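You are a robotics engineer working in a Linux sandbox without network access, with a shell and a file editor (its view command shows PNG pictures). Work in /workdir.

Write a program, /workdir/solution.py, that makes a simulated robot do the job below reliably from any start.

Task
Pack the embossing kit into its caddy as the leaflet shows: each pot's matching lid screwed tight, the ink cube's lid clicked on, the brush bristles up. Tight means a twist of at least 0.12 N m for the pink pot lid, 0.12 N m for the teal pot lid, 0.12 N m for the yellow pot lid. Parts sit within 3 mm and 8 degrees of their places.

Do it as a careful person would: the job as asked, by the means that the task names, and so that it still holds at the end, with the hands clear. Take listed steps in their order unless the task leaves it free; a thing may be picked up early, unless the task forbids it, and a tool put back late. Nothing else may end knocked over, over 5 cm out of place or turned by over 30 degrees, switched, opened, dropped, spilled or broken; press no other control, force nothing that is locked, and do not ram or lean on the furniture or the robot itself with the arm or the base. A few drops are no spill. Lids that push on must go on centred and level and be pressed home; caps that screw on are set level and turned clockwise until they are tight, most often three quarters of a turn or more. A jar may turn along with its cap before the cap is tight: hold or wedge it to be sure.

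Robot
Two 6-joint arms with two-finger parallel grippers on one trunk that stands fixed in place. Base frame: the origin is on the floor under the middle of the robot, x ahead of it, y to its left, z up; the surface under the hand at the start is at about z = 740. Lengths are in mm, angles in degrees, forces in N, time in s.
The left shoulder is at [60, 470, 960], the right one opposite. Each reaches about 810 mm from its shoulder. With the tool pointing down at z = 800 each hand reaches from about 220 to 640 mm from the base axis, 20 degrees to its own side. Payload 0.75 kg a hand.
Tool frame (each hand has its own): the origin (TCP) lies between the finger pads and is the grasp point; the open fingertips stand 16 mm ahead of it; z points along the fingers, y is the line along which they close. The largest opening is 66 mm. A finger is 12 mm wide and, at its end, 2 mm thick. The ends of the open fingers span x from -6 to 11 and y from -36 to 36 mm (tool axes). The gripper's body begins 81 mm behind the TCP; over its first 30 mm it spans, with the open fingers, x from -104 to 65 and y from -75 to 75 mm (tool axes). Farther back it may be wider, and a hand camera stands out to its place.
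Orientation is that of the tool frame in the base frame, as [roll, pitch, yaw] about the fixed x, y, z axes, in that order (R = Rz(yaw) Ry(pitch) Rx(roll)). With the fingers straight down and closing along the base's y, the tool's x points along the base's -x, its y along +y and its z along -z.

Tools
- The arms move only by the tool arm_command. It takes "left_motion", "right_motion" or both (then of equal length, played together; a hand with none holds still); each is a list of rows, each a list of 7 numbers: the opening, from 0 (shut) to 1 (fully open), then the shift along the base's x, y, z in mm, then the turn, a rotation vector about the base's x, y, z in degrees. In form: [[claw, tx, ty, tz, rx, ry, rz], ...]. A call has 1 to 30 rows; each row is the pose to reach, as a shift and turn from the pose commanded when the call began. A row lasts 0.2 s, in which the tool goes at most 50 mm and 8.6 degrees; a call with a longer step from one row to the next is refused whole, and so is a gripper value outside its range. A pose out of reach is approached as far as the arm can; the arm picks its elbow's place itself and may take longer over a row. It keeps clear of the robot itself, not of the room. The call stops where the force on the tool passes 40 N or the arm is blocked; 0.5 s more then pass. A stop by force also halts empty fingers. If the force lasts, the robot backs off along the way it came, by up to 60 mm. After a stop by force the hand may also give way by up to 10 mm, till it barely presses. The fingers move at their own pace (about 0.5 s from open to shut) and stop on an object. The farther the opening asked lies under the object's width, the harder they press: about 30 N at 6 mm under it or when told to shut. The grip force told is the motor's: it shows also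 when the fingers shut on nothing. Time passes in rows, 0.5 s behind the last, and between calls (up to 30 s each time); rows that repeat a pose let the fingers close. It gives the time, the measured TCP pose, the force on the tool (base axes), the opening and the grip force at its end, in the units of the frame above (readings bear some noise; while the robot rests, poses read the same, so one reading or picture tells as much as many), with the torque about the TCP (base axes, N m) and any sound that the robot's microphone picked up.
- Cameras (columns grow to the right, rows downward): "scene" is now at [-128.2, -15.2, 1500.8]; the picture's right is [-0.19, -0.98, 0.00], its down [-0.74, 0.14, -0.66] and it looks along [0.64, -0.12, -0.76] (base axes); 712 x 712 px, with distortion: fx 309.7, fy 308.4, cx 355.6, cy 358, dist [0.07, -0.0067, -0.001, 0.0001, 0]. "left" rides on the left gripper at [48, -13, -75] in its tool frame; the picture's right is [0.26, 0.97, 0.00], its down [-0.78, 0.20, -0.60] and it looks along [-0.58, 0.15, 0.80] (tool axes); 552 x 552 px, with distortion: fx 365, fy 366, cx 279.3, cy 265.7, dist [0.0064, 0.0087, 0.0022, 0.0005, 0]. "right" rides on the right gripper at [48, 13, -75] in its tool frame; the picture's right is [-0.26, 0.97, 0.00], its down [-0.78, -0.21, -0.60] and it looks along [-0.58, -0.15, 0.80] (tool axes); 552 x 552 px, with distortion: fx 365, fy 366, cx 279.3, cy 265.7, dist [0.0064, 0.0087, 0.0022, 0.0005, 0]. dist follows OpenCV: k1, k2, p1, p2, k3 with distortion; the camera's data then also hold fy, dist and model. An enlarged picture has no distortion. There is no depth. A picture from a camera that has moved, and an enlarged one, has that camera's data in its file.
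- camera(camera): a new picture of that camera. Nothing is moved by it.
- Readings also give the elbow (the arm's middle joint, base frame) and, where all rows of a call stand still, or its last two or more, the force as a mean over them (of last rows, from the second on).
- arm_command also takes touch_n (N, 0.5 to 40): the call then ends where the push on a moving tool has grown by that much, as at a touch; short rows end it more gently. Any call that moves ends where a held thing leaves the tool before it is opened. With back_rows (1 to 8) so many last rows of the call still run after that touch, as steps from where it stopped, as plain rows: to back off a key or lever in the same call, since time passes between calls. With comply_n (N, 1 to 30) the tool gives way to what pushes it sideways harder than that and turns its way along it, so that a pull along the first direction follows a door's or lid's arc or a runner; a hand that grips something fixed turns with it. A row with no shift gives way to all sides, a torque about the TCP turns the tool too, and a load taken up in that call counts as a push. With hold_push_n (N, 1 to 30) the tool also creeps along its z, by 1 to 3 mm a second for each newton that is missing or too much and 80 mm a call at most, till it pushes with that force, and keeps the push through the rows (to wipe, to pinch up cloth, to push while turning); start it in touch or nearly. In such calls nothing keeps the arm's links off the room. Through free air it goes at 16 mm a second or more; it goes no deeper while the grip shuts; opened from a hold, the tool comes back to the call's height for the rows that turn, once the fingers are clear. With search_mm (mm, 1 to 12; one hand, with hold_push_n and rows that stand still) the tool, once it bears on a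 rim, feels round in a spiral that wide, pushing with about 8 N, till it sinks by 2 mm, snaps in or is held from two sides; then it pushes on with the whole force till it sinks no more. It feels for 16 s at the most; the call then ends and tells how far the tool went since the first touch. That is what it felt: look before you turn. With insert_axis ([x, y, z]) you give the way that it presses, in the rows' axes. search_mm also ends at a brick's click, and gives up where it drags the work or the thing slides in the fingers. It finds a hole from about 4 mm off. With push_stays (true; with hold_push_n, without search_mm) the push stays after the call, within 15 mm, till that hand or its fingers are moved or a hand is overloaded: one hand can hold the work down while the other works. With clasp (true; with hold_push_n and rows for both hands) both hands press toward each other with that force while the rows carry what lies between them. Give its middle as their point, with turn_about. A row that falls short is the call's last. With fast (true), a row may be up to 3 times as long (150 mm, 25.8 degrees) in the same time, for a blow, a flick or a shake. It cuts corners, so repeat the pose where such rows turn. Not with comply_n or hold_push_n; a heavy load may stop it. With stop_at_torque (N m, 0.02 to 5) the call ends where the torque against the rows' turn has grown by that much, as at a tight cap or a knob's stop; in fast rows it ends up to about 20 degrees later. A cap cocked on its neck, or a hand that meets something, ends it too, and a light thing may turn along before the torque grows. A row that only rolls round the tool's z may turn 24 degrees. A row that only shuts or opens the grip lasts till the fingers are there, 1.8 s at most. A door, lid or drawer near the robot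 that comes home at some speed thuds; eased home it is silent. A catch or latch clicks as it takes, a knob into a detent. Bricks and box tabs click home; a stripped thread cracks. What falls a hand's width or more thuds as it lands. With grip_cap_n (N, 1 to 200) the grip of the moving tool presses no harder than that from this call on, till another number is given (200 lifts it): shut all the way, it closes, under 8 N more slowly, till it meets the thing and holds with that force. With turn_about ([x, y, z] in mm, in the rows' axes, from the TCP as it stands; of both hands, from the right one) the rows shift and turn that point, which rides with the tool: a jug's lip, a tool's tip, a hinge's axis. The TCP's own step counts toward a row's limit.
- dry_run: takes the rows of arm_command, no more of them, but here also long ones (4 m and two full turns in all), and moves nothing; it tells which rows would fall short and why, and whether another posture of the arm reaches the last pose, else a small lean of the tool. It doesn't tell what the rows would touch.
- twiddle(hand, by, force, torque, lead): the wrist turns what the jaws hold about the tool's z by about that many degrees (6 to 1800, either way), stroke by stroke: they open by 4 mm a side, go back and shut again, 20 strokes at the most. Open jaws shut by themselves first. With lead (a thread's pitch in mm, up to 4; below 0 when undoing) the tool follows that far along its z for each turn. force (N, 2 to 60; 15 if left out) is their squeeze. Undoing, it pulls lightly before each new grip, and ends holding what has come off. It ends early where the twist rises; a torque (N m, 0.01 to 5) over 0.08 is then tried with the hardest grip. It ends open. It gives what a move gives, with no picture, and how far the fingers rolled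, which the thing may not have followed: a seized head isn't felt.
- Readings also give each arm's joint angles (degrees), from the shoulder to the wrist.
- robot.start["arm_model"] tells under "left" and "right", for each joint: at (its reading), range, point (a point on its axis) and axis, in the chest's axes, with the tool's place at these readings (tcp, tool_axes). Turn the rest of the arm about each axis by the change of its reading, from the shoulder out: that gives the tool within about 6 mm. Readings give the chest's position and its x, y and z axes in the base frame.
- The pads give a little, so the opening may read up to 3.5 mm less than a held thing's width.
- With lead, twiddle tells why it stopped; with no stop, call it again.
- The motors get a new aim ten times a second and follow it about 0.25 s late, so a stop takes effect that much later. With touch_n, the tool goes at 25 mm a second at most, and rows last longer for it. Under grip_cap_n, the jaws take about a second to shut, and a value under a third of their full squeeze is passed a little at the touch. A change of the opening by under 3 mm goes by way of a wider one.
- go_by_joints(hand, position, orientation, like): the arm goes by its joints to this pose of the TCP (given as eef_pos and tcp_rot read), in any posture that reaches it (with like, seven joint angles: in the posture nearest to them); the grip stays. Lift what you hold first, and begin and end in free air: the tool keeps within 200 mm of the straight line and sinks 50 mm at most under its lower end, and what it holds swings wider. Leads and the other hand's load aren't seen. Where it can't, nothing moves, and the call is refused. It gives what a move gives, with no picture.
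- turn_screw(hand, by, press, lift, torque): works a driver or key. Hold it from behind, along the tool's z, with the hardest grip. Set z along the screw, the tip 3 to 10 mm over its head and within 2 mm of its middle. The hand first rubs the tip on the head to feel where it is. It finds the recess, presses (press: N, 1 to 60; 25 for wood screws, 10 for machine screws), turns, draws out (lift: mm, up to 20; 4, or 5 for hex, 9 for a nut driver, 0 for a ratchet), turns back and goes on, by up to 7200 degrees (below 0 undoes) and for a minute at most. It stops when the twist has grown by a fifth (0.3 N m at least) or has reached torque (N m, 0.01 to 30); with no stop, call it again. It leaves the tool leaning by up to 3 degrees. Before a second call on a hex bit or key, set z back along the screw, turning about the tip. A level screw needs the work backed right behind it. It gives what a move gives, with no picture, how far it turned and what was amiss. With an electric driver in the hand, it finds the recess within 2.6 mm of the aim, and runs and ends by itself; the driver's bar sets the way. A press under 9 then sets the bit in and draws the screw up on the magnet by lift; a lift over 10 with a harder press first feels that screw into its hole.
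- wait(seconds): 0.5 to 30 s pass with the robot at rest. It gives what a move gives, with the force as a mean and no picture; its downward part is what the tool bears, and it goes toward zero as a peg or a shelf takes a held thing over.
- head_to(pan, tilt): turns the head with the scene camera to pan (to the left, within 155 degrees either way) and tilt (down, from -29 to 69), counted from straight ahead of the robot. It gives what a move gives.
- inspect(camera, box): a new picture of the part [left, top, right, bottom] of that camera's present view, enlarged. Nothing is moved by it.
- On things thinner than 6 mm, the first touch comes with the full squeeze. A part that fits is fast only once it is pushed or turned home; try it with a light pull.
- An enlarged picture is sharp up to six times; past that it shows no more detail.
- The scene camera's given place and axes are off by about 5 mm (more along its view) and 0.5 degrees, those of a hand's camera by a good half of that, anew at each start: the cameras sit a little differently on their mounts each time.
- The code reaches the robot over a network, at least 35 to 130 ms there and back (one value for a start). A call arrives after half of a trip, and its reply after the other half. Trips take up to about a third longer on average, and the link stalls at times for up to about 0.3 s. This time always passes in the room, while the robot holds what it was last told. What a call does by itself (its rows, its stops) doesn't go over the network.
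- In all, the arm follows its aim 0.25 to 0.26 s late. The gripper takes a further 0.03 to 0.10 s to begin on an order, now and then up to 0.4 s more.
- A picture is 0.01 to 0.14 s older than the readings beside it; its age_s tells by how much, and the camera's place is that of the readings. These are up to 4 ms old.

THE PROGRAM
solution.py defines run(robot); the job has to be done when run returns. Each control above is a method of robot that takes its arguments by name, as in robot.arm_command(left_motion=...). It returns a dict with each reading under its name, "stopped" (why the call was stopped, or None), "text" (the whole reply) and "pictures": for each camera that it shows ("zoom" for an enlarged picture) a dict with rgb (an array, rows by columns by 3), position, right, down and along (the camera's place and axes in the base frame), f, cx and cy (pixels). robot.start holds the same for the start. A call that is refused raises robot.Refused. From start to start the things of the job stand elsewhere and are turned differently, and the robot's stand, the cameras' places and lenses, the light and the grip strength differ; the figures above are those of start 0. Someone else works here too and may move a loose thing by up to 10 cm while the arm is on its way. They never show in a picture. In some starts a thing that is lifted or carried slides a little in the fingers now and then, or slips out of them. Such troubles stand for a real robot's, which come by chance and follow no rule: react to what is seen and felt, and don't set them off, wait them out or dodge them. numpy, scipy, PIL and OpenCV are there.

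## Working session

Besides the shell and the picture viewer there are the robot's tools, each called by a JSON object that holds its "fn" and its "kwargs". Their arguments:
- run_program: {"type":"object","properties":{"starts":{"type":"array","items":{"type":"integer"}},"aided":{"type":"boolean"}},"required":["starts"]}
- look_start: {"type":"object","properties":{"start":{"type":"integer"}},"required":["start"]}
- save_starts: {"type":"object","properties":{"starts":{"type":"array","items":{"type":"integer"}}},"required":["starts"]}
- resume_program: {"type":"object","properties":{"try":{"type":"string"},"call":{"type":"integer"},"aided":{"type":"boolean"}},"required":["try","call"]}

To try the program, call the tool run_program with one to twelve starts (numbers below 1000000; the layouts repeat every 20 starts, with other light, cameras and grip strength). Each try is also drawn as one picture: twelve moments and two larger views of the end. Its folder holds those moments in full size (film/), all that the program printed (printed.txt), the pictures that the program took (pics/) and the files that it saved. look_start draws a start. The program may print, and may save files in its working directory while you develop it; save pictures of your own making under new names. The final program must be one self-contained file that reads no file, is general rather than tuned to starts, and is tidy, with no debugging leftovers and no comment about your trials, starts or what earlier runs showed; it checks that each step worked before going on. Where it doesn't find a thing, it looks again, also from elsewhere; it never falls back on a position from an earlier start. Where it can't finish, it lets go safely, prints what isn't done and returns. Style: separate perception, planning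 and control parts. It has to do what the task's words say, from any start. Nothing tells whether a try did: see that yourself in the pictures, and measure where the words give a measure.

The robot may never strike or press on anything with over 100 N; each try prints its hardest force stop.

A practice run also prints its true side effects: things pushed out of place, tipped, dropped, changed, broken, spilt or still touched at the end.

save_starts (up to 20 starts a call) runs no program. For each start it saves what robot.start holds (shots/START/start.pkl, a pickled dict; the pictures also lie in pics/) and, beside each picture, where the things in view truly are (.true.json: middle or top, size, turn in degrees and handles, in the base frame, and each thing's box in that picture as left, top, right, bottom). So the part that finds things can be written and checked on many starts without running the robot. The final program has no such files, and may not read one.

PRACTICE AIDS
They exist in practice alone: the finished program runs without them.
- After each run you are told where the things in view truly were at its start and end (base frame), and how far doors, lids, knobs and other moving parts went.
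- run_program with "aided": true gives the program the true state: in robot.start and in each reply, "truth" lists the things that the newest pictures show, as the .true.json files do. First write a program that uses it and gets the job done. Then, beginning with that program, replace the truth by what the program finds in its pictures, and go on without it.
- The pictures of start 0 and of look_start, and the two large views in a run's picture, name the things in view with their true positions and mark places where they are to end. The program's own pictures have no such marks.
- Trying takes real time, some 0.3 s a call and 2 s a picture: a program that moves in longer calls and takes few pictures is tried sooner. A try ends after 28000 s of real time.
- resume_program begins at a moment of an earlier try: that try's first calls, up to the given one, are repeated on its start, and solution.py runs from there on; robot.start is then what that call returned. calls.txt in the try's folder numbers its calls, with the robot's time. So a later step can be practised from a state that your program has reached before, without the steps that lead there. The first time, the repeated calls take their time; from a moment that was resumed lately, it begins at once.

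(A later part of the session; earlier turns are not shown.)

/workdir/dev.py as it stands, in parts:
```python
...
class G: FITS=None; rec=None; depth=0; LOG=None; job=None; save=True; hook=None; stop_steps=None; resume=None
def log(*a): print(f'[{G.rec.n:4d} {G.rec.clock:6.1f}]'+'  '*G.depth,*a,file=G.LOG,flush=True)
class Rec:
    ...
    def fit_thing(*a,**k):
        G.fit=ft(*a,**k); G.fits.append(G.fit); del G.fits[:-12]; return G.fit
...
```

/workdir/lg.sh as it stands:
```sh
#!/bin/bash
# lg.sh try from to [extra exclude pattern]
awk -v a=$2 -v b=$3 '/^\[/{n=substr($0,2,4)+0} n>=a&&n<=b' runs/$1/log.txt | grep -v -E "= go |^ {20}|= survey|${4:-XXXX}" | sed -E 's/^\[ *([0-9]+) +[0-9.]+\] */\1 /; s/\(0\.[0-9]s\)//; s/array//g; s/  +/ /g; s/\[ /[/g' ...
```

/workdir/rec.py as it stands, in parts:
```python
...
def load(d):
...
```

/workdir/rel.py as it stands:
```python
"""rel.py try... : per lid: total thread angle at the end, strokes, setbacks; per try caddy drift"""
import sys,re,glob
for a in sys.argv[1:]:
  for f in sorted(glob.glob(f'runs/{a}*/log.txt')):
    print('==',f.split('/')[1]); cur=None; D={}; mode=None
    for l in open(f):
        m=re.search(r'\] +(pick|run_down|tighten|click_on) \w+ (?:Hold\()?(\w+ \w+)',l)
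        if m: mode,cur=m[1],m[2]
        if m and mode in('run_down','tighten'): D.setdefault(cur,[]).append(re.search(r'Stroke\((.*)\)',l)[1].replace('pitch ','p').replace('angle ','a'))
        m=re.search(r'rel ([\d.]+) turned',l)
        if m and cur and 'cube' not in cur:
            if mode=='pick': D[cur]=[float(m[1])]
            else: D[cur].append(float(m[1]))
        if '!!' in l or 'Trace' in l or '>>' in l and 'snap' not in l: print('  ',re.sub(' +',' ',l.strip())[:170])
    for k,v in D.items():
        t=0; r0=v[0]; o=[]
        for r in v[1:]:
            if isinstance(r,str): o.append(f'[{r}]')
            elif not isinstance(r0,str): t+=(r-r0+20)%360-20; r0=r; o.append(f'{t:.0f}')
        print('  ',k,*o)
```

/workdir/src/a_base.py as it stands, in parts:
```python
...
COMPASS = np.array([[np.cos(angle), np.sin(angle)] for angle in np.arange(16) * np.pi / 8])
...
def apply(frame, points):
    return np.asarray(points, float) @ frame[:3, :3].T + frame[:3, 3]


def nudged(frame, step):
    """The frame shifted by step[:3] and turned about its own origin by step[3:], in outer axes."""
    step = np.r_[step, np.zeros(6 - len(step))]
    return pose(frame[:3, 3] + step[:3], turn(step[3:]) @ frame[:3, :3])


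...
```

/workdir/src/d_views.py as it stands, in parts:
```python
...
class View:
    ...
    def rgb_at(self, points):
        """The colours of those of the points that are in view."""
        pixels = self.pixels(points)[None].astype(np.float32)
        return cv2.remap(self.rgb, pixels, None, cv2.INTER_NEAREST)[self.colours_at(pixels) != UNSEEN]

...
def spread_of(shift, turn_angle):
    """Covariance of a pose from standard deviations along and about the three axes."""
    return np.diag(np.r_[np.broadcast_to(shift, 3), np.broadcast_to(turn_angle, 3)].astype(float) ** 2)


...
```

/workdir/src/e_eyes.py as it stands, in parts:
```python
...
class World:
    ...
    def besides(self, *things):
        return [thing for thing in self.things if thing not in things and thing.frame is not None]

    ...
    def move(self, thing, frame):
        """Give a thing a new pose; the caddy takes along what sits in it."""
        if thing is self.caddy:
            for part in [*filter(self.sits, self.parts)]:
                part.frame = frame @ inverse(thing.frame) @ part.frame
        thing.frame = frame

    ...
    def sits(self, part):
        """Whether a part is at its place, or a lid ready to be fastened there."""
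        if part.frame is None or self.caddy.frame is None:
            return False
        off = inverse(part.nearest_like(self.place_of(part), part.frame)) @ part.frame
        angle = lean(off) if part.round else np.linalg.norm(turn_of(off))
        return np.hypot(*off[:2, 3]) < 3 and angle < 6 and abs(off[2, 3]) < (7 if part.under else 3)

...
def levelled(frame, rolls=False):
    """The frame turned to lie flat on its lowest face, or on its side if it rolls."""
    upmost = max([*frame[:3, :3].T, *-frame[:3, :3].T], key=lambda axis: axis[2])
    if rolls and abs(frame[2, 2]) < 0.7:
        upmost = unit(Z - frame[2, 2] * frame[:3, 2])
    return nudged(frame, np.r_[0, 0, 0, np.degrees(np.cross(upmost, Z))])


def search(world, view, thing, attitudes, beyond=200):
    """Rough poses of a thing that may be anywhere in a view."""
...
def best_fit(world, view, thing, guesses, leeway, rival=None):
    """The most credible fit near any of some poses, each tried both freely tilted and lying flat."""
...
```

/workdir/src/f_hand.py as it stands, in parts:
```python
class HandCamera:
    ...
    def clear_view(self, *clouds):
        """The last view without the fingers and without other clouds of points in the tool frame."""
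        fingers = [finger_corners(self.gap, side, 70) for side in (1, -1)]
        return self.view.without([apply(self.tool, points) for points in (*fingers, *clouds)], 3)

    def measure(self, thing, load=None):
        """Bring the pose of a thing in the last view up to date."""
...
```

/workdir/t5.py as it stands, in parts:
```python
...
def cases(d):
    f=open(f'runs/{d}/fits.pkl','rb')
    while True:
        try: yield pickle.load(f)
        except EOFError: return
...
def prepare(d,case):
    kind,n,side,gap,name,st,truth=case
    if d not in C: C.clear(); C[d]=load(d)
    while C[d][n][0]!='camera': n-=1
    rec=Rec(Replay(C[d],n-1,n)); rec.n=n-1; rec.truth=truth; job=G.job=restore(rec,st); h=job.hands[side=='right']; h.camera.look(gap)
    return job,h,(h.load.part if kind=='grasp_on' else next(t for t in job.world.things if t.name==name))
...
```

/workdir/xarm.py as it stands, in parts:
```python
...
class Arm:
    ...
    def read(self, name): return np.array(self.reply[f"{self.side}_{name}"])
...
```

```bash
cd /workdir && W=170 ./lg.sh 046_start42 189 300 | head -100
```

```text
189 = let_go true (([445., -232., 805.]), 16.0, 0) in caddy [-69.47 29.5 45. ] rel 163.0 turned 0 
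189 STEP
195 fasten pink lid
195 run_down right pink lid Stroke(right pitch 0 angle 270)
198 = measure pink lid sup 0.93 like 0.99 shown 1.00 doubt 0.00 at [447.7 -228.6 804.3] lean 0.0 ERR [-0.5 1.5 -0.7] tilt 0 
200 = home_in miss [-0.22 0.19 16.76] 
206 = lower () left 0.6 miss [-0.29 -0.05 0.63] turn [-0.5 0.9 -0. ] F [-9. -3.8 4.7] 
206 = come_down miss [-0.1 0.1 0.6 -0.5 0.9 -0. ] 
207 = press 11.0 at [447.7 -228.6 810.4] F [-2.2 -2.6 12.2] M [0.29 -0.56 0.07] q [30. 30. 92. 3. 59. -133.] 
209 = press 11.0 at [446.4 -229.4 808.8] F [-1.1 -1.8 8.7] M [0.16 -0.56 0.04] q [30. 30. 93. 3. 59. 136.] 
210 = press 0.0 at [446.5 -229.3 809. ] F [-3.1 -3. 1.9] M [0.16 -0.22 -0.03] q [30. 30. 92. 3. 59. 137.] 
210 = twist False 
212 = let_go true (([443., -232., 802.]), 110.0, 0) in caddy [-69.78 31.47 42. ] rel 64.0 turned 0 
215 = measure pink lid sup 0.93 like 0.98 shown 1.00 doubt 0.00 at [445.8 -228.8 802. ] lean 0.0 ERR [-0.2 -0.5 0. ] tilt 0 
217 = home_in miss [0.64 0.52 15.97] 
225 = lower () left 0.9 miss [0.37 0.52 0.93] turn [-0.6 0.7 0.1] F [-9.4 -6.2 5.3] 
225 = come_down miss [0.5 0.7 0.9 -0.6 0.7 0.1] 
226 = press 11.0 at [446.2 -228. 808.4] F [-4. -2.2 12.3] M [0.31 -0.57 0.08] q [31. 30. 93. 3. 58. -133.] 
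228 = press 11.0 at [445.2 -229.8 807.1] F [-1.5 -1.5 10.5] M [0.18 -0.37 0.14] q [31. 30. 93. 3. 58. 46.] 
229 = press 0.0 at [445.1 -229.7 807.4] F [-1. -1.4 4.1] M [0.18 -0.13 -0.03] q [31. 30. 93. 3. 58. 47.] 
229 = twist False 
231 = let_go true (([442., -232., 801.]), -61.0, 0) in caddy [-69.78 31.47 41. ] rel 233.0 turned 270 
234 = measure pink lid sup 0.93 like 0.98 shown 1.00 doubt 0.00 at [445.1 -228.5 800.8] lean 0.0 ERR [-0.2 -0.5 -0.2] tilt 0 
237 = home_in miss [0.57 -0.13 17.09] 
244 = lower () left 0.6 miss [1.15 0.9 0.61] turn [-0.2 0.6 0. ] F [-8.4 -4.6 5.4] 
244 = come_down miss [1.3 0.9 0.6 -0.2 0.6 0. ] 
245 = press 11.0 at [446. -227.7 807. ] F [-5.4 -3.4 10.6] M [0.29 -0.56 0.07] q [31. 30. 93. 3. 58. -133.] 
247 = press 11.0 at [447.7 -228.1 807. ] F [3.1 -0.2 10.5] M [-0.16 -0.28 0.23] q [31. 30. 93. 3. 57. 46.] 
248 = press 0.0 at [447.7 -228.1 807.2] F [-0.2 -1.8 4.3] M [0.1 -0.29 0.08] q [31. 30. 93. 3. 58. 47.] 
248 = twist False 
250 = let_go true (([430., -246., 801.]), -105.0, 0) in caddy [-70.24 31.17 41. ] rel 237.0 turned 450 
253 = measure pink lid sup 0.89 like 0.97 shown 1.00 doubt 0.00 at [432.8 -242.2 800.7] lean 0.0 ERR [0.2 -0.2 -0.2] tilt 0 
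253 STEP
258 fasten pink lid
258 tighten right pink lid Stroke(right pitch -15 angle 36)
260 = measure pink lid sup 0.85 like 0.87 shown 1.00 doubt 0.00 at [433.1 -242.4 801.9] lean 0.0 ERR [0.2 -0.2 0.9] tilt 0 
261 = home_in miss [0.07 -0.19 16.24] 
267 = lower () left -0.1 miss [0.83 0.43 -0.06] turn [-0.2 0.4 0.1] F [-3.5 -2.9 2.5] 
267 = come_down miss [0.9 0.5 -0.1 -0.2 0.4 0.1] 
268 = press 26.0 at [433.8 -242.3 806.9] F [10.3 3.2 22.5] M [-0.07 0.08 0.13] q [24. 21. 111. 26. 36. -62.] 
269 = press 26.0 at [432.8 -243.9 806.8] F [0.2 -0.8 22.6] M [0.2 -0.36 0.16] q [30. 21. 111. 3. 34. -4.] 
270 = press 0.0 at [432.8 -243. 807.5] F [-2.8 -3.7 4.3] M [-0.03 0.04 0.03] q [30. 21. 111. 3. 34. -3.] 
270 = twist False 
272 = let_go true (([429., -246., 801.]), -136.0, 0) in caddy [-70.98 30.92 41. ] rel 253.0 turned 630 
274 = measure pink lid sup 0.85 like 0.84 shown 1.00 doubt 0.00 at [433.2 -242.5 801.4] lean 0.0 ERR [1. 0.1 0.4] tilt 0 
276 = home_in miss [0.29 -0.07 15.89] 
281 = lower () left 0.4 miss [-0.81 -0.7 0.35] turn [-0.6 0.8 0.2] F [-7.1 -4.2 3.4] 
281 = come_down miss [-0.6 -0.5 0.3 -0.6 0.8 0.2] 
282 = press 26.0 at [432.5 -243.5 806.6] F [10.2 4.1 24.6] M [-0.27 0.08 0.19] q [24. 21. 111. 25. 36. -62.] 
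283 = press 26.0 at [430.9 -244.4 806.7] F [2.9 1.6 24.9] M [0.23 -0.14 0.12] q [30. 21. 111. 3. 35. -3.] 
284 = press 0.0 at [431.2 -243.9 807.3] F [-5.6 -2.9 3.3] M [0.08 -0.03 -0.03] q [30. 21. 111. 3. 35. -3.] 
284 = twist False 
286 = let_go true (([429., -246., 801.]), -164.0, 0) in caddy [-70.98 30.92 41. ] rel 253.0 turned 630 
288 = measure pink lid sup 0.82 like 0.89 shown 1.00 doubt 0.00 at [432.8 -242.7 801.4] lean 0.0 ERR [1. 0.1 0.5] tilt 0 
289 = home_in miss [-0.31 0.15 16.34] 
294 = lower () left 0.4 miss [-0.14 0.85 0.44] turn [-0.1 0.5 0.2] F [-6.3 -2.7 4. ] 
294 = come_down miss [0. 0.9 0.4 -0.1 0.5 0.2] 
295 = press 26.0 at [432.5 -242.3 806.9] F [8.2 2.6 22.5] M [-0.2 0.01 0.14] q [24. 21. 111. 26. 36. -62.] 
296 = press 26.0 at [431.6 -243.6 806.8] F [4.8 0.8 24.3] M [0.11 0.02 0.16] q [30. 21. 111. 3. 34. -3.] 
297 = press 0.0 at [431.5 -243. 807.3] F [-5. -3.9 3.3] M [0.05 -0.33 0.06] q [30. 21. 111. 4. 34. -4.] 
297 = twist False 
299 = let_go true (([428., -246., 801.]), 165.0, 0) in caddy [-70.98 30.92 41. ] rel 253.0 turned 630 
299 STEP
```

```bash
cd /workdir && python rel.py 044 045 046 | grep -v '!!' | cut -c1-200
```

```text
== 044_start40
   pink lid [right p0 a270] 264 431 435 [right p-15 a36] 450 449 449
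   teal lid [right p0 a270] 265 437 438 [right p-15 a36] 451 451 451
   yellow lid [right p0 a270] 264 436 438 [right p-15 a36] 450 450 450
== 044_start41
   pink lid [left p0 a270] 266 432 436 [left p-15 a36] 451 450 450
   teal lid [left p0 a270] 267 436 438 [left p-15 a36] 451 450 451
   yellow lid [left p0 a270] 263 434 440 [left p-20 a36] 450 450 450
== 044_start49
   pink lid [left p-10 a90] 89 178 267 355 430 432 [left p-20 a36] 450 450 450
   teal lid [right p-10 a90] 89 178 266 356 430 432 [right p-20 a36] 450 450 450
   yellow lid [right p0 a270] 266 431 438 [right p-15 a36] 451 451 451
== 045_start43
   pink lid [right p0 a270] 266 433 436 [right p-20 a36] 450 450 449
   teal lid [left p0 a270] 266 435 436 [left p-20 a36] 450 450 450
   yellow lid [left p0 a270] 266 434 436 436 [left p0 a270] [left p-15 a36] 449 450 449
== 045_start47
   pink lid [right p0 a270] 260 430 435 [right p-15 a36] 449 450 449
   teal lid [right p0 a270] 258 434 439 [right p-15 a36] 450 450 449
   yellow lid [right p0 a270] 257 432 436 [left p-15 a36] 449 449 449
== 045_start48
   pink lid [left p-30 a42] 30 59 97 139 168 208 246 275 312 354 389 428 432 433 [left p-30 a36] 450 450 450
   teal lid [right p-20 a60] 60 120 180 240 298 353 412 431 433 434 [right p-25 a36] 451 450 451
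== 045_start57
   pink lid [right p0 a270] 265 436 443 [right p-20 a36] 450 451 451
   teal lid [right p-20 a60] 59 116 176 233 288 346 404 431 432 431 [right p-25 a36] 449 449 450
   yellow lid [left p-20 a66] 65 129 194 257 322 386 431 433 433 [left p-20 a36] 449 450 450
== 045_start79
   pink lid [left p-30 a30] 29 58 87 116 145 174 205 235 264 294 324 354 383 413 435 434 435 435 [left p-35 a36] 450 450 450
   teal lid [right p-30 a48] 47 93 141 187 234 280 326 373 420 433 435 435 [right p-30 a36] 450 450 450
   yellow lid [right p-20 a72] 71 141 212 283 354 424 432 436 436 [right p-20 a78] [right p-20 a36] 450 450 450
== 046_start42
   pink lid [right p0 a270] 261 430 434 [right p-15 a36] 450 450 450
   teal lid [right p0 a270] 256 423 439 [right p-15 a36] 449 449 449
   yellow lid [right p0 a270] 265 434 436 [right p-15 a36] 450 449 449
== 046_start43
   pink lid [right p0 a270] 264 435 439 [right p-20 a36] 451 451 450
   teal lid [left p0 a270] 266 433 440 [left p-20 a36] 450 450 450
   yellow lid [left p0 a270] 266 435 439 [left p-15 a36] 450 451 451
== 046_start44
   pink lid [left p0 a270] 263 434 441 [right p-20 a36] 449 449 450
   teal lid [left p0 a270] 266 434 437 [right p-20 a36] 450 450 450
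   yellow lid [left p-10 a90] 89 179 268 357 431 437 441 [left p-20 a36] 450 450 451
== 046_start45
   pink lid [right p0 a270] 267 433 440 [left p-20 a36] 450 450 450
   teal lid [right p0 a270] 267 437 438 [right p-15 a36] 450 450 450
   yellow lid [right p0 a270] 266 431 441 [right p-15 a36] 450 450 450
== 046_start46
   pink lid [right p0 a270] 264 434 438 [right p-15 a36] 451 451 451
   teal lid [right p0 a270] 266 435 439 [right p-20 a36] 449 449 449
   yellow lid [right p-20 a72] 70 141 211 281 352 422 433 436 436 436 [right p-20 a36] 450 449 449
== 046_start48
   pink lid [left p-30 a48] 47 92 138 185 231 279 323 368 416 430 432 433 433 432 [left p-30 a36] 450 450 450
   teal lid [right p-20 a48] 47 95 142 190 237 284 332 379 426 432 434 435 435 435 [right p-25 a36] 450 450 450
   yellow lid [right p0 a270] 267 436 438 [right p-20 a36] 450 450 450
```

```bash
cd /workdir && cat > /tmp/h.py <<'EOF'
import sys,re,glob
for a in sys.argv[1:]:
  for f in sorted(glob.glob(f'runs/{a}*/log.txt')):
    D={}; mode=None
    for l in open(f):
        m=re.search(r'\] +(pick|run_down|tighten|click_on) \w+ (?:Hold\()?(\w+ \w+)',l)
        if m: mode,cur=m[1],m[2]
        if m and mode=='tighten': D[cur].append('|')
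        m=re.search(r'= measure .* at \[ *(\S+) +(\S+) +([\d.]+) *\]',l)
        if m and mode in('run_down','tighten'): D.setdefault(cur,[]).append(float(m[3]))
    for k,v in D.items():
        i=v.index('|'); print(f.split('/')[1],k,v[0],[round(v[0]-x,1) if x!='|' else x for x in v[max(1,i-4):]])
EOF
python /tmp/h.py 045 046
```

```text
045_start43 pink lid 804.8 [2.2, 3.5, 3.6, '|', 2.7, 3.0, 3.1]
045_start43 teal lid 803.9 [2.4, 4.1, 4.2, '|', 3.4, 4.0, 3.7]
045_start43 yellow lid 803.9 [2.2, 3.5, 4.0, 3.4, '|', 2.1, 2.8, 2.7]
045_start47 pink lid 804.7 [2.2, 3.5, 3.5, '|', 3.1, 3.2, 3.3]
045_start47 teal lid 802.8 [2.4, 4.0, 3.9, '|', 2.9, 2.8, 2.8]
045_start47 yellow lid 802.6 [2.0, 3.7, 3.5, '|', 2.2, 2.2, 2.3]
045_start48 pink lid 813.8 [3.1, 3.5, 3.7, 3.4, '|', 3.3, 3.9, 3.8]
045_start48 teal lid 810.9 [3.1, 3.2, 3.3, 3.1, '|', 2.9, 2.7, 2.5]
045_start57 pink lid 804.2 [2.1, 3.5, 3.5, '|', 3.1, 3.1, 2.9]
045_start57 teal lid 803.6 [2.9, 3.1, 3.0, 3.1, '|', 2.9, 3.0, 2.9]
045_start57 yellow lid 804.3 [3.4, 3.8, 3.8, 3.7, '|', 3.4, 4.0, 4.1]
045_start79 pink lid 804.7 [3.5, 3.4, 3.5, 3.4, '|', 3.2, 3.2, 3.3]
045_start79 teal lid 803.7 [3.8, 3.6, 3.6, 3.8, '|', 2.7, 3.2, 3.2]
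045_start79 yellow lid 803.8 [3.6, 3.8, 4.1, 3.5, '|', 2.9, 3.5, 3.4]
046_start42 pink lid 804.3 [2.3, 3.5, 3.6, '|', 2.4, 2.9, 2.9]
046_start42 teal lid 802.9 [2.1, 3.7, 3.7, '|', 2.6, 2.7, 2.5]
046_start42 yellow lid 804.0 [2.0, 3.4, 3.6, '|', 3.4, 3.7, 3.5]
046_start43 pink lid 804.7 [2.1, 3.5, 3.4, '|', 2.9, 2.9, 2.9]
046_start43 teal lid 803.9 [2.8, 4.0, 4.2, '|', 3.5, 4.0, 4.0]
046_start43 yellow lid 803.8 [2.5, 4.0, 3.6, '|', 2.6, 3.0, 3.0]
046_start44 pink lid 805.0 [2.6, 4.0, 3.7, '|', 3.9, 4.0, 4.0]
046_start44 teal lid 803.3 [2.2, 3.5, 3.3, '|', 2.8, 2.9, 3.1]
046_start44 yellow lid 803.4 [3.0, 3.7, 3.7, 3.6, '|', 3.3, 3.3, 3.3]
046_start45 pink lid 804.6 [2.2, 3.8, 3.6, '|', 3.4, 3.4, 3.7]
046_start45 teal lid 803.5 [2.4, 3.6, 3.4, '|', 3.5, 3.2, 3.2]
046_start45 yellow lid 804.6 [1.7, 2.8, 3.1, '|', 4.2, 3.9, 3.6]
046_start46 pink lid 804.2 [2.2, 3.7, 3.9, '|', 3.0, 3.3, 3.2]
046_start46 teal lid 802.7 [2.1, 3.9, 4.0, '|', 2.8, 2.5, 2.7]
046_start46 yellow lid 804.0 [3.5, 3.6, 3.6, 3.6, '|', 3.6, 3.7, 3.6]
046_start48 pink lid 805.3 [3.7, 3.8, 3.7, 3.8, '|', 3.5, 3.4, 3.7]
046_start48 teal lid 803.8 [4.0, 3.8, 3.7, 3.9, '|', 3.6, 3.3, 3.3]
046_start48 yellow lid 803.9 [2.2, 3.5, 3.5, '|', 2.8, 3.2, 3.2]
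```

```bash
cd /workdir && python drift.py -v 046_start44 046_start48 045_start47 044_start40 046_start45 045_start43| cut -c1-150; for t in 046_start44 045_start47 044_start40; do grep -n "let_go.*turned" runs/$t/log.txt | cut -c1-150 | tr -s ' '; done
```

```text
    124 caddy [ 1. -2. -1.] (111, 'put', 'left None')
    261 caddy [-16.   8.   0.] (216, 'run_down', 'left pink lid Stroke(left pitch 0 angle 270)')
046_start44 {'caddy': [-16.0, 7.0, -1.0], 'board': [0.0, 0.0, 0.0], 'stand': [0.0, 1.0, 0.0]} | put[2, -3, -1] pick[-1, 0, 0] run_down[-16, 10, 0] tig
    78 caddy [ 2. -1. -1.] (69, 'put', 'left None')
    80 caddy [2. 4. 0.] (69, 'put', 'left None')
    114 caddy [5. 1. 0.] (102, 'put', 'left None')
    183 caddy [-2.  5.  0.] (171, 'put', 'right None')
    915 caddy [ 0.  5. -1.] (900, 'put', 'left None')
046_start48 {'caddy': [6.0, 14.0, -2.0], 'board': [0.0, 0.0, 0.0], 'stand': [-2.0, -1.0, 0.0]} | put[10, 13, -2] pick[-1, 0, 0] run_down[-2, 2, 0] tig
    368 caddy [-1. -2. -1.] (324, 'run_down', 'right teal lid Stroke(right pitch 0 angle 270)')
    505 caddy [-1. -2.  0.] (460, 'run_down', 'right yellow lid Stroke(right pitch 0 angle 270)')
    579 caddy [-2.  1.  1.] (568, 'put', 'left None')
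045_start47 {'caddy': [-9.0, -6.0, 0.0], 'board': [-1.0, 0.0, 0.0], 'stand': [0.0, 0.0, 0.0]} | pick[0, 0, -1] put[-1, 5, 2] run_down[-6, -9, 1] tight
    408 caddy [-1. -4.  0.] (357, 'run_down', 'right teal lid Stroke(right pitch 0 angle 270)')
    409 caddy [-1. -2.  0.] (357, 'run_down', 'right teal lid Stroke(right pitch 0 angle 270)')
    495 caddy [ 1. -3.  0.] (483, 'put', 'left None')
    547 caddy [-1. -4.  0.] (505, 'run_down', 'right yellow lid Stroke(right pitch 0 angle 270)')
044_start40 {'caddy': [-2.0, -13.0, -1.0], 'board': [-1.0, 0.0, 0.0], 'stand': [0.0, 0.0, 0.0]} | put[5, -1, -1] tighten[-2, -2, 0] run_down[-5, -10, 
    121 caddy [1. 7. 1.] (107, 'put', 'right None')
046_start45 {'caddy': [-1.0, 7.0, 0.0], 'stand': [-1.0, 0.0, 0.0], 'board': [-1.0, 0.0, 0.0]} | put[3, 8, 2] tighten[-3, 0, -1] run_down[-1, -1, -1]
    826 stand [-2.  1.  0.] (815, 'put', 'right <[ 481.  -314.8  802.9] lean 0>')
    828 stand [ 3.  1. -1.] (815, 'put', 'right <[ 481.  -314.8  802.9] lean 0>')
    873 stand [0. 2. 0.] (859, 'put', 'right <[ 482.3 -312.4  802.9] lean 0>')
    963 stand [-2.  1.  0.] (951, 'put', 'right <[ 482.4 -308.3  802.9] lean 0>')
045_start43 {'caddy': [2.0, 1.0, -1.0], 'board': [0.0, 0.0, 0.0], 'stand': [3.0, 14.0, -1.0]} | put[4, 1, 0] run_down[0, 1, -1] tighten[-2, -1, 0]
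200:[ 209 396.4] = let_go true (array([334., 56., 805.]), 28.0, 0) in caddy [-69.55 29.99 45. ] rel 117.0 turned 0 (0.0s)
227:[ 231 439.6] = let_go true (array([334., 57., 802.]), 119.0, 0) in caddy [-69.88 30.94 42. ] rel 20.0 turned 0 (0.0s)
238:[ 247 474.4] = let_go true (array([333., 57., 801.]), -60.0, 0) in caddy [-70.82 30.61 41. ] rel 191.0 turned 270 (0.0s)
249:[ 265 507.3] = let_go true (array([316., 67., 801.]), -112.0, 0) in caddy [-71.15 31.56 41. ] rel 198.0 turned 450 (0.0s)
278:[ 285 547.3] = let_go true (array([317., 66., 801.]), -147.0, 0) in caddy [-68.93 31.26 41. ] rel 206.0 turned 630 (0.0s)
289:[ 298 566.8] = let_go true (array([317., 65., 801.]), 180.0, 0) in caddy [-68.61 30.32 41. ] rel 206.0 turned 630 (0.0s)
300:[ 311 586.4] = let_go true (array([317., 65., 801.]), 150.0, 0) in caddy [-68.61 30.32 41. ] rel 207.0 turned 630 (0.0s)
337:[ 341 632.7] = let_go true (array([383., 43., 805.]), -101.0, 0) in caddy [ 0.63 31.95 45. ] rel 95.0 turned 0 (0.0s)
364:[ 363 676.2] = let_go true (array([383., 44., 802.]), -11.0, 0) in caddy [ 0.63 31.95 42. ] rel 1.0 turned 0 (0.0s)
375:[ 381 713.0] = let_go true (array([382., 44., 801.]), 170.0, 0) in caddy [-0.31 31.62 41. ] rel 169.0 turned 270 (0.0s)
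386:[ 400 746.5] = let_go true (array([382., 44., 801.]), -7.0, 0) in caddy [-0.31 31.62 41. ] rel 172.0 turned 450 (0.0s)
415:[ 421 787.9] = let_go true (array([382., 43., 801.]), -39.0, 0) in caddy [ 0.01 30.68 41. ] rel 185.0 turned 630 (0.0s)
426:[ 435 808.6] = let_go true (array([382., 42., 801.]), -73.0, 0) in caddy [ 0.34 29.73 41. ] rel 185.0 turned 630 (0.0s)
437:[ 450 830.1] = let_go true (array([382., 43., 801.]), -108.0, 0) in caddy [ 0.01 30.68 41. ] rel 185.0 turned 630 (0.0s)
474:[ 485 881.7] = let_go true (array([449., 21., 805.]), 166.0, 0) in caddy [70.53 31.69 45. ] rel 65.0 turned 0 (0.0s)
501:[ 507 919.5] = let_go true (array([449., 21., 804.]), 76.0, 0) in caddy [70.53 31.69 44. ] rel 154.0 turned 0 (0.0s)
512:[ 519 940.9] = let_go true (array([449., 20., 803.]), -14.0, 0) in caddy [70.85 30.74 43. ] rel 244.0 turned 90 (0.0s)
523:[ 534 964.9] = let_go true (array([450., 20., 802.]), -104.0, 0) in caddy [70.85 30.74 42. ] rel 333.0 turned 180 (0.0s)
534:[ 549 988.9] = let_go true (array([449., 21., 802.]), 165.0, 0) in caddy [69.58 31.36 42. ] rel 62.0 turned 270 (0.0s)
545:[ 562 1011.0] = let_go true (array([450., 21., 801.]), 75.0, 0) in caddy [70.53 31.69 41. ] rel 136.0 turned 360 (0.0s)
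556:[ 575 1033.0] = let_go true (array([449., 21., 801.]), -15.0, 0) in caddy [69.58 31.36 41. ] rel 142.0 turned 450 (0.0s)
567:[ 590 1057.2] = let_go true (array([450., 20., 801.]), -104.0, 0) in caddy [70.85 30.74 41. ] rel 146.0 turned 540 (0.0s)
596:[ 612 1096.0] = let_go true (array([448., 20., 801.]), -140.0, 0) in caddy [68.96 30.09 41. ] rel 155.0 turned 630 (0.0s)
607:[ 626 1116.5] = let_go true (array([448., 20., 801.]), -173.0, 0) in caddy [68.96 30.09 41. ] rel 155.0 turned 630 (0.0s)
618:[ 641 1137.7] = let_go true (array([448., 21., 801.]), 151.0, 0) in caddy [68.63 31.04 41. ] rel 156.0 turned 630 (0.0s)
724:[ 742 1289.0] = let_go true (array([328., -4., 785.]), -20.0, 0) in caddy [-36.69 -31.67 25. ] rel 1.0 turned 0 (0.0s)
749:[ 760 1318.4] = let_go true (array([327., -5., 784.]), -20.0, 0) in caddy [-37.31 -32.94 24. ] rel 1.0 turned 0 (0.0s)
200:[ 187 360.3] = let_go true (array([490., -79., 805.]), 155.0, 0) in caddy [-69.55 30.78 45. ] rel 147.0 turned 0 (0.0s)
227:[ 207 403.7] = let_go true (array([489., -81., 802.]), -111.0, 0) in caddy [-70.46 32.56 42. ] rel 47.0 turned 0 (0.0s)
238:[ 221 437.3] = let_go true (array([488., -81., 801.]), 77.0, 0) in caddy [-69.12 32.12 41. ] rel 217.0 turned 270 (0.0s)
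249:[ 234 463.4] = let_go true (array([489., -81., 801.]), -12.0, 0) in caddy [-70.01 31.67 41. ] rel 222.0 turned 450 (0.0s)
278:[ 256 505.6] = let_go true (array([489., -81., 801.]), -33.0, 0) in caddy [-70.01 31.67 41. ] rel 236.0 turned 540 (0.0s)
289:[ 270 527.1] = let_go true (array([488., -82., 801.]), -41.0, 0) in caddy [-71.02 31.33 41. ] rel 237.0 turned 540 (0.0s)
300:[ 284 548.6] = let_go true (array([487., -82., 801.]), -48.0, 0) in caddy [-69.67 30.91 41. ] rel 236.0 turned 540 (0.0s)
337:[ 319 599.9] = let_go true (array([426., -48., 805.]), -122.0, 0) in caddy [-0.31 30.41 45. ] rel 165.0 turned 0 (0.0s)
364:[ 340 644.7] = let_go true (array([424., -50., 802.]), -22.0, 0) in caddy [ 0.1 31.76 42. ] rel 63.0 turned 0 (0.0s)
375:[ 356 680.3] = let_go true (array([424., -51., 801.]), 158.0, 0) in caddy [-0.78 31.3 41. ] rel 239.0 turned 270 (0.0s)
386:[ 371 708.9] = let_go true (array([423., -53., 801.]), 91.0, 0) in caddy [-0.46 31.76 41. ] rel 244.0 turned 450 (0.0s)
415:[ 393 750.6] = let_go true (array([422., -53., 801.]), 74.0, 0) in caddy [ 0.42 32.25 41. ] rel 255.0 turned 540 (0.0s)
426:[ 408 772.8] = let_go true (array([422., -54., 801.]), 66.0, 0) in caddy [-0.46 31.76 41. ] rel 255.0 turned 540 (0.0s)
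437:[ 422 793.8] = let_go true (array([422., -54., 801.]), 59.0, 0) in caddy [-0.46 31.76 41. ] rel 254.0 turned 540 (0.0s)
474:[ 453 843.0] = let_go true (array([360., -19., 805.]), -88.0, 0) in caddy [69.86 30.72 45. ] rel 127.0 turned 0 (0.0s)
501:[ 476 890.8] = let_go true (array([358., -22., 802.]), 12.0, 0) in caddy [70.33 31.73 42. ] rel 24.0 turned 0 (0.0s)
512:[ 492 926.3] = let_go true (array([358., -23., 801.]), -168.0, 0) in caddy [69.45 31.27 41. ] rel 199.0 turned 270 (0.0s)
523:[ 508 955.9] = let_go true (array([357., -26., 801.]), 139.0, 0) in caddy [69.53 30.94 41. ] rel 203.0 turned 450 (0.0s)
552:[ 529 998.0] = let_go true (array([356., -25., 801.]), 109.0, 0) in caddy [70.88 30.5 41. ] rel 216.0 turned 540 (0.0s)
563:[ 541 1016.9] = let_go true (array([356., -25., 801.]), 81.0, 0) in caddy [70.33 31.73 41. ] rel 216.0 turned 540 (0.0s)
574:[ 553 1036.2] = let_go true (array([357., -26., 801.]), 58.0, 0) in caddy [68.98 32.15 41. ] rel 216.0 turned 540 (0.0s)
648:[ 625 1146.1] = let_go true (array([479., -14., 784.]), 152.0, 0) in caddy [-35.98 -32.92 24. ] rel 91.0 turned 0 (0.0s)
202:[ 208 403.1] = let_go true (array([ 456., -206., 805.]), 117.0, 0) in caddy [-70.5 30.1 45. ] rel 88.0 turned 0 (0.0s)
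229:[ 230 444.5] = let_go true (array([ 455., -206., 802.]), -151.0, 0) in caddy [-70.36 31.09 42. ] rel 352.0 turned 0 (0.0s)
240:[ 249 480.5] = let_go true (array([ 455., -206., 801.]), 37.0, 0) in caddy [-70.36 31.09 41. ] rel 159.0 turned 270 (0.0s)
251:[ 267 509.8] = let_go true (array([ 454., -206., 801.]), -51.0, 0) in caddy [-70.22 32.08 41. ] rel 163.0 turned 450 (0.0s)
280:[ 287 546.1] = let_go true (array([ 454., -207., 801.]), -80.0, 0) in caddy [-71.35 31.23 41. ] rel 178.0 turned 540 (0.0s)
291:[ 301 565.7] = let_go true (array([ 454., -207., 801.]), -113.0, 0) in caddy [-70.36 31.09 41. ] rel 177.0 turned 540 (0.0s)
302:[ 316 586.5] = let_go true (array([ 453., -207., 801.]), -145.0, 0) in caddy [-70.22 32.08 41. ] rel 177.0 turned 540 (0.0s)
339:[ 351 633.7] = let_go true (array([ 445., -137., 805.]), -130.0, 0) in caddy [ 0.21 30.26 45. ] rel 72.0 turned 0 (0.0s)
366:[ 375 679.7] = let_go true (array([ 444., -136., 802.]), -40.0, 0) in caddy [ 1.34 31.12 42. ] rel 337.0 turned 0 (0.0s)
377:[ 394 716.5] = let_go true (array([ 443., -136., 801.]), 144.0, 0) in caddy [ 1.34 31.12 41. ] rel 149.0 turned 270 (0.0s)
388:[ 411 745.6] = let_go true (array([ 442., -144., 801.]), 112.0, 0) in caddy [-0.78 30.4 41. ] rel 150.0 turned 450 (0.0s)
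417:[ 433 784.2] = let_go true (array([ 441., -144., 801.]), 77.0, 0) in caddy [-0.64 31.39 41. ] rel 163.0 turned 540 (0.0s)
428:[ 450 806.7] = let_go true (array([ 441., -144., 801.]), 42.0, 0) in caddy [-0.64 31.39 41. ] rel 163.0 turned 540 (0.0s)
439:[ 466 828.0] = let_go true (array([ 441., -144., 801.]), 6.0, 0) in caddy [-0.64 31.39 41. ] rel 163.0 turned 540 (0.0s)
476:[ 500 875.3] = let_go true (array([432., -77., 805.]), -15.0, 0) in caddy [70.07 31.55 45. ] rel 288.0 turned 0 (0.0s)
503:[ 520 918.6] = let_go true (array([432., -78., 802.]), 77.0, 0) in caddy [69.08 31.69 42. ] rel 192.0 turned 0 (0.0s)
514:[ 535 952.2] = let_go true (array([431., -77., 801.]), -102.0, 0) in caddy [70.07 31.55 41. ] rel 4.0 turned 270 (0.0s)
525:[ 550 979.0] = let_go true (array([430., -82., 801.]), -144.0, 0) in caddy [69.08 31.69 41. ] rel 6.0 turned 450 (0.0s)
554:[ 573 1019.5] = let_go true (array([429., -82., 801.]), -180.0, 0) in caddy [69.08 31.69 41. ] rel 18.0 turned 540 (0.0s)
565:[ 588 1040.2] = let_go true (array([429., -82., 801.]), 145.0, 0) in caddy [69.08 31.69 41. ] rel 18.0 turned 540 (0.0s)
576:[ 603 1060.8] = let_go true (array([429., -83., 801.]), 111.0, 0) in caddy [69.08 31.69 41. ] rel 18.0 turned 540 (0.0s)
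649:[ 676 1163.7] = let_go true (array([ 508., -177., 785.]), -172.0, 0) in caddy [-35. -33.45 25. ] rel 0.0 turned 0 (0.0s)
674:[ 693 1191.1] = let_go true (array([ 508., -177., 784.]), -172.0, 0) in caddy [-35. -33.45 24. ] rel 0.0 turned 0 (0.0s)
```

```bash
cd /workdir && cat > /tmp/g.py <<'EOF'
import sys; A=sys.argv[1:]; sys.argv=['x']
exec(open('t5.py').read().split("if __name__")[0])
for a in A:
    d,_,c=a.partition(':')
    for k in cases(d):
        if str(k[1]) in c.split(',') and k[0]=='measure':
            job,h,th=prepare(d,k); cam=h.camera; v=cam.clear_view(*([h.load.cage] if h.load else [])); w=job.world
            try: cam.measure(th,h.load); f=th.frame
            except Setback: f=G.fits[-1].frame
            print(d,k[1],th.name,v.gain)
            for r in (0,8,11,15,16.5):
                print(r,(v.rgb_at(apply(f,[[r*c,r*s,th.height/2] for c,s in COMPASS[::4]]))/v.gain).round().astype(int).tolist())
EOF
python /tmp/g.py 046_start45:314,510,675 046_start42:470; python rel.py 046 045 044| grep '!!\|==' | cut -c1-150 | uniq -f3 -c
```

```text
046_start45 314 teal pot [1.08 1.09 1.17]
0 [[246, 254, 255], [246, 254, 255], [246, 254, 255], [246, 254, 255]]
8 [[247, 255, 255], [246, 255, 255], [246, 255, 255], [246, 255, 255]]
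11 [[247, 255, 255], [238, 254, 255], [241, 255, 255], [247, 255, 255]]
15 [[247, 255, 255], [247, 255, 255], [245, 254, 255], [247, 255, 255]]
16.5 [[246, 254, 255], [245, 254, 255], [247, 255, 255]]
046_start45 510 yellow pot [1.08 1.09 1.17]
0 [[249, 254, 249], [249, 254, 249], [249, 254, 249], [249, 254, 249]]
8 [[250, 255, 255], [250, 255, 255], [249, 255, 255], [249, 255, 255]]
11 [[250, 255, 255], [250, 255, 255], [248, 255, 255], [250, 255, 254]]
15 [[251, 255, 255], [249, 255, 255], [249, 255, 255], [250, 255, 255]]
16.5 [[249, 255, 255], [249, 254, 254], [250, 255, 255]]
046_start45 675 ink cube [1.16 1.19 1.29]
0 [[94, 86, 70], [94, 86, 70], [94, 86, 70], [94, 86, 70]]
8 [[70, 61, 45], [76, 68, 52], [88, 80, 64], [88, 81, 64]]
11 [[72, 64, 48], [71, 62, 46], [79, 70, 55], [79, 72, 55]]
15 [[80, 76, 63], [84, 76, 61], [73, 65, 48], [73, 65, 48]]
16.5 [[94, 98, 88], [44, 40, 33], [57, 51, 40], [31, 27, 20]]
046_start42 470 yellow pot [1.12 1.15 1.22]
0 [[219, 229, 231], [219, 229, 231], [219, 229, 231], [219, 229, 231]]
8 [[219, 230, 231], [217, 227, 229], [218, 228, 230], [220, 231, 233]]
11 [[220, 230, 232], [217, 226, 228], [218, 228, 230], [221, 231, 233]]
15 [[220, 230, 232], [216, 226, 228], [218, 227, 229], [222, 232, 234]]
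16.5 [[221, 230, 231], [216, 225, 227], [218, 228, 229], [223, 231, 232]]
      1 == 046_start42
      3    [ 470 876.0] !! measure the yellow pot is not where it was
      3 == 046_start43
      3    [ 314 628.2] !! measure the teal pot is not where it was
      3    [ 510 976.4] !! measure the yellow pot is not where it was
     12    [ 675 1277.1] !! measure the ink cube is not where it was
      1 == 046_start46
      1    [ 164 340.7] !! measure the yellow pot is not where it was
      2 == 046_start48
      1    [ 532 993.8] !! run_down the yellow lid does not run down its thread
      2    [ 711 1288.5] !! put the brush does not go in
      1    [ 781 1384.8] !! put the hand has no room at the brush
      1    [ 807 1430.0] !! put the brush does not go in
      1    [ 854 1508.4] !! hover the hand has no room at the brush
      3    [ 899 1568.1] !! put the hand has no room at the brush
      1    [1030 1753.0] !! put the hand has no room at the brush
      2 == 045_start47
      1    [ 127 282.7] !! put the teal pot does not go in
     29    [ 183 378.7] !! put the yellow pot does not go in
      6    [1004 1826.3] !! put the yellow pot does not go in
      1    [1176 2123.5] !! home_in the left hand does not get to its place
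      5    [1220 2195.6] !! put the yellow pot does not go in
      3    [1353 2416.1] !! home_in the left hand does not get to its place
      5    [1415 2523.4] !! put the pink lid does not go in
      5    [2124 3629.0] !! put the ink cube lid does not go in
     11    [2271 3954.3] !! measure the ink cube is not where it was
      1    [2532 4821.0] !! pick the brush is not between the fingers
      1 == 045_start57
      1    [ 98 240.0] !! go the right arm has not arrived
      4    [ 104 245.5] !! carry_on the caddy is not to be seen
      1 == 045_start79
      1    [ 61 192.4] !! measure the pink pot is not where it was
      1    [ 933 1597.1] !! run_down the yellow lid does not run down its thread
      2 == 044_start40
      1    [ 437 807.9] !! put the hand has no room at the yellow lid
      1 == 044_start49
```

```bash
cd /workdir && cat > t15.py <<'EOF'
"""t15.py try... : support/likeness of measure fits, true and with the belief displaced -> /tmp/sl.pkl, v/a.png"""
import sys; A=sys.argv[1:]; sys.argv=['x']
exec(open('t5.py').read().split("if __name__")[0])
def fitof(cam,thing,load,shift):
    world, view = cam.world, cam.clear_view(*([load.cage] if load else []))
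    seated = thing in world.parts and world.sits(thing)
    if seated: world.move(world.caddy,nudged(world.caddy.frame,shift))
    else: world.move(thing,nudged(thing.frame,shift))
    if seated or thing is world.caddy:
        start, others = levelled(thing.frame), world.besides(thing, world.board)
        freedom = spread_of([5, 5, (4 if thing.under else 0.2) if seated else 1], [0.2, 0.2, 2])
        return seated,max((fit_thing(view, thing, start, others, 8, freedom, width=width) for width in (4, 10)),key=lambda fit: fit.support)
    return seated,best_fit(world, view, thing, [thing.frame], 10)
def two(a):
    d,k=a; out=[]; rng=np.random.default_rng(k[1]); base=None
    for r in (0,rng.uniform(12,30),rng.uniform(30,100)):
        job,h,th=prepare(d,k); s,f=fitof(h.camera,th,h.load,r*COMPASS[rng.integers(16)])
        if r==0: base=f.frame
        off=99 if f.frame is None or base is None else np.linalg.norm((f.frame-base)[:3,3])
        out.append((d,k[1],th.name,s,r,off,f.support,f.likeness,f.shown))
    return out
if __name__=='__main__':
    todo=[]
    for d in A:
        cs=[k for k in cases(d) if k[0]=='measure']; todo+=[(d,k) for i,k in enumerate(cs) if i<3 or len({c[4] for c in cs[i-3:i+1]})>1]
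    with Pool(2) as p: res=sum(p.map(two,todo,4),[])
    pickle.dump(res,open('/tmp/sl.pkl','wb'))
EOF
time python t15.py 046_start45 046_start42 046_start44 046_start48 046_start43 045_start57 && cat > /tmp/s.py <<'EOF'
import pickle
R=pickle.load(open('/tmp/sl.pkl','rb'))
f=lambda r:f'{r[0]} {r[1]} {r[2]} seated {r[3]} shift {r[4]:.0f} off {r[5]:.1f} sup {r[6]:.2f} like {r[7]:.2f} shown {r[8]:.2f}'
print(len(R))
print('TRUE'); [print(f(r)) for r in sorted((r for r in R if r[4]==0),key=lambda r:r[6]+r[7]/2)[:18]]
print('FALSE'); [print(f(r)) for r in sorted((r for r in R if r[5]>2.5),key=lambda r:-r[6]-r[7]/2)[:40]]
EOF
python /tmp/s.py
```

```text
546
TRUE
046_start45 517 yellow pot seated True shift 0 off 0.0 sup 0.21 like 0.55 shown 0.87
046_start45 524 yellow pot seated True shift 0 off 0.0 sup 0.24 like 0.55 shown 0.87
046_start45 510 yellow pot seated True shift 0 off 0.0 sup 0.25 like 0.55 shown 0.86
046_start45 314 teal pot seated True shift 0 off 0.0 sup 0.29 like 0.55 shown 0.81
046_start42 477 yellow pot seated True shift 0 off 0.0 sup 0.28 like 0.56 shown 0.85
046_start45 323 teal pot seated True shift 0 off 0.0 sup 0.29 like 0.55 shown 0.80
046_start42 470 yellow pot seated True shift 0 off 0.0 sup 0.29 like 0.56 shown 0.85
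046_start45 332 teal pot seated True shift 0 off 0.0 sup 0.30 like 0.56 shown 0.82
046_start42 484 yellow pot seated True shift 0 off 0.0 sup 0.37 like 0.56 shown 1.00
046_start45 687 ink cube seated False shift 0 off 0.0 sup 0.80 like -0.22 shown 1.00
046_start45 675 ink cube seated False shift 0 off 0.0 sup 0.80 like -0.16 shown 1.00
046_start45 681 ink cube seated False shift 0 off 0.0 sup 0.79 like -0.08 shown 1.00
046_start44 100 teal pot seated False shift 0 off 0.0 sup 0.77 like 0.07 shown 1.00
046_start42 97 teal pot seated False shift 0 off 0.0 sup 0.79 like 0.13 shown 1.00
046_start42 319 teal pot seated True shift 0 off 0.0 sup 0.76 like 0.21 shown 0.79
046_start48 90 teal pot seated False shift 0 off 0.0 sup 0.76 like 0.24 shown 1.00
046_start48 769 yellow pot seated True shift 0 off 0.0 sup 0.77 like 0.29 shown 0.75
045_start57 364 teal pot seated True shift 0 off 0.0 sup 0.85 like 0.14 shown 0.75
FALSE
046_start42 774 brush seated False shift 16 off 16.6 sup 0.81 like 0.52 shown 0.70
046_start48 956 brush seated False shift 20 off 4.2 sup 0.69 like 0.57 shown 0.83
046_start44 689 caddy seated False shift 15 off 8.3 sup 0.46 like 0.79 shown 0.47
046_start45 759 caddy seated False shift 15 off 5.3 sup 0.42 like 0.86 shown 0.37
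046_start44 727 ink cube seated True shift 19 off 8.4 sup 0.51 like 0.65 shown 0.60
046_start44 152 caddy seated False shift 16 off 10.0 sup 0.44 like 0.72 shown 0.29
046_start42 697 caddy seated False shift 13 off 14.5 sup 0.45 like 0.58 shown 0.37
046_start48 822 yellow lid seated True shift 21 off 5.2 sup 0.27 like 0.92 shown 1.00
046_start42 788 caddy seated False shift 16 off 16.2 sup 0.46 like 0.45 shown 0.20
045_start57 834 caddy seated False shift 19 off 11.3 sup 0.51 like 0.34 shown 0.21
046_start48 104 caddy seated False shift 27 off 5.5 sup 0.36 like 0.64 shown 0.39
046_start48 903 caddy seated False shift 14 off 14.0 sup 0.34 like 0.64 shown 0.51
046_start43 74 caddy seated False shift 28 off 20.9 sup 0.30 like 0.60 shown 0.35
046_start48 505 teal lid seated True shift 27 off 15.8 sup 0.25 like 0.66 shown 1.00
045_start57 825 ink cube seated False shift 15 off 13.9 sup 0.43 like 0.28 shown 1.00
045_start57 908 brush seated False shift 22 off 15.1 sup 0.67 like -0.23 shown 0.79
046_start44 649 ink cube seated False shift 25 off 3.7 sup 0.32 like 0.47 shown 1.00
046_start42 138 caddy seated False shift 22 off 15.6 sup 0.30 like 0.44 shown 0.36
046_start43 145 caddy seated False shift 23 off 24.0 sup 0.30 like 0.38 shown 0.24
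046_start43 109 caddy seated False shift 22 off 12.0 sup 0.16 like 0.65 shown 0.47
046_start45 140 caddy seated False shift 24 off 14.1 sup 0.25 like 0.44 shown 0.21
046_start45 332 teal pot seated True shift 14 off 5.3 sup 0.20 like 0.50 shown 0.80
046_start43 145 caddy seated False shift 49 off 40.9 sup 0.28 like 0.34 shown 0.22
045_start57 202 caddy seated False shift 18 off 21.3 sup 0.40 like 0.05 shown 0.27
045_start57 631 yellow lid seated True shift 28 off 18.5 sup 0.24 like 0.34 shown 1.00
046_start48 967 caddy seated False shift 21 off 13.4 sup 0.16 like 0.45 shown 0.44
046_start43 331 teal pot seated True shift 18 off 15.2 sup 0.30 like 0.14 shown 0.59
045_start57 364 teal pot seated True shift 13 off 5.2 sup 0.31 like 0.10 shown 0.70
046_start45 323 teal pot seated True shift 17 off 14.1 sup 0.09 like 0.53 shown 0.56
046_start44 778 caddy seated False shift 31 off 33.0 sup 0.18 like 0.35 shown 0.16
046_start48 90 teal pot seated False shift 78 off 89.2 sup 0.35 like 0.00 shown 0.04
046_start43 620 caddy seated False shift 29 off 27.1 sup 0.27 like 0.12 shown 0.19
046_start42 127 yellow pot seated False shift 45 off 41.5 sup 0.23 like 0.17 shown 1.00
046_start43 644 ink cube lid seated False shift 24 off 14.8 sup 0.29 like 0.06 shown 1.00
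046_start48 935 ink cube seated True shift 17 off 16.6 sup 0.32 like -0.00 shown 0.63
046_start43 96 teal pot seated False shift 25 off 26.2 sup 0.35 like -0.06 shown 0.99
046_start44 193 pink pot seated True shift 21 off 14.1 sup 0.29 like 0.05 shown 0.52
046_start43 477 yellow pot seated True shift 27 off 31.6 sup 0.27 like 0.08 shown 0.22
046_start44 327 teal pot seated True shift 23 off 11.5 sup 0.36 like -0.09 shown 0.66
046_start45 759 caddy seated False shift 55 off 56.8 sup 0.08 like 0.45 shown 0.25
real	1m7.179s
user	2m5.469s
sys	0m0.984s
```

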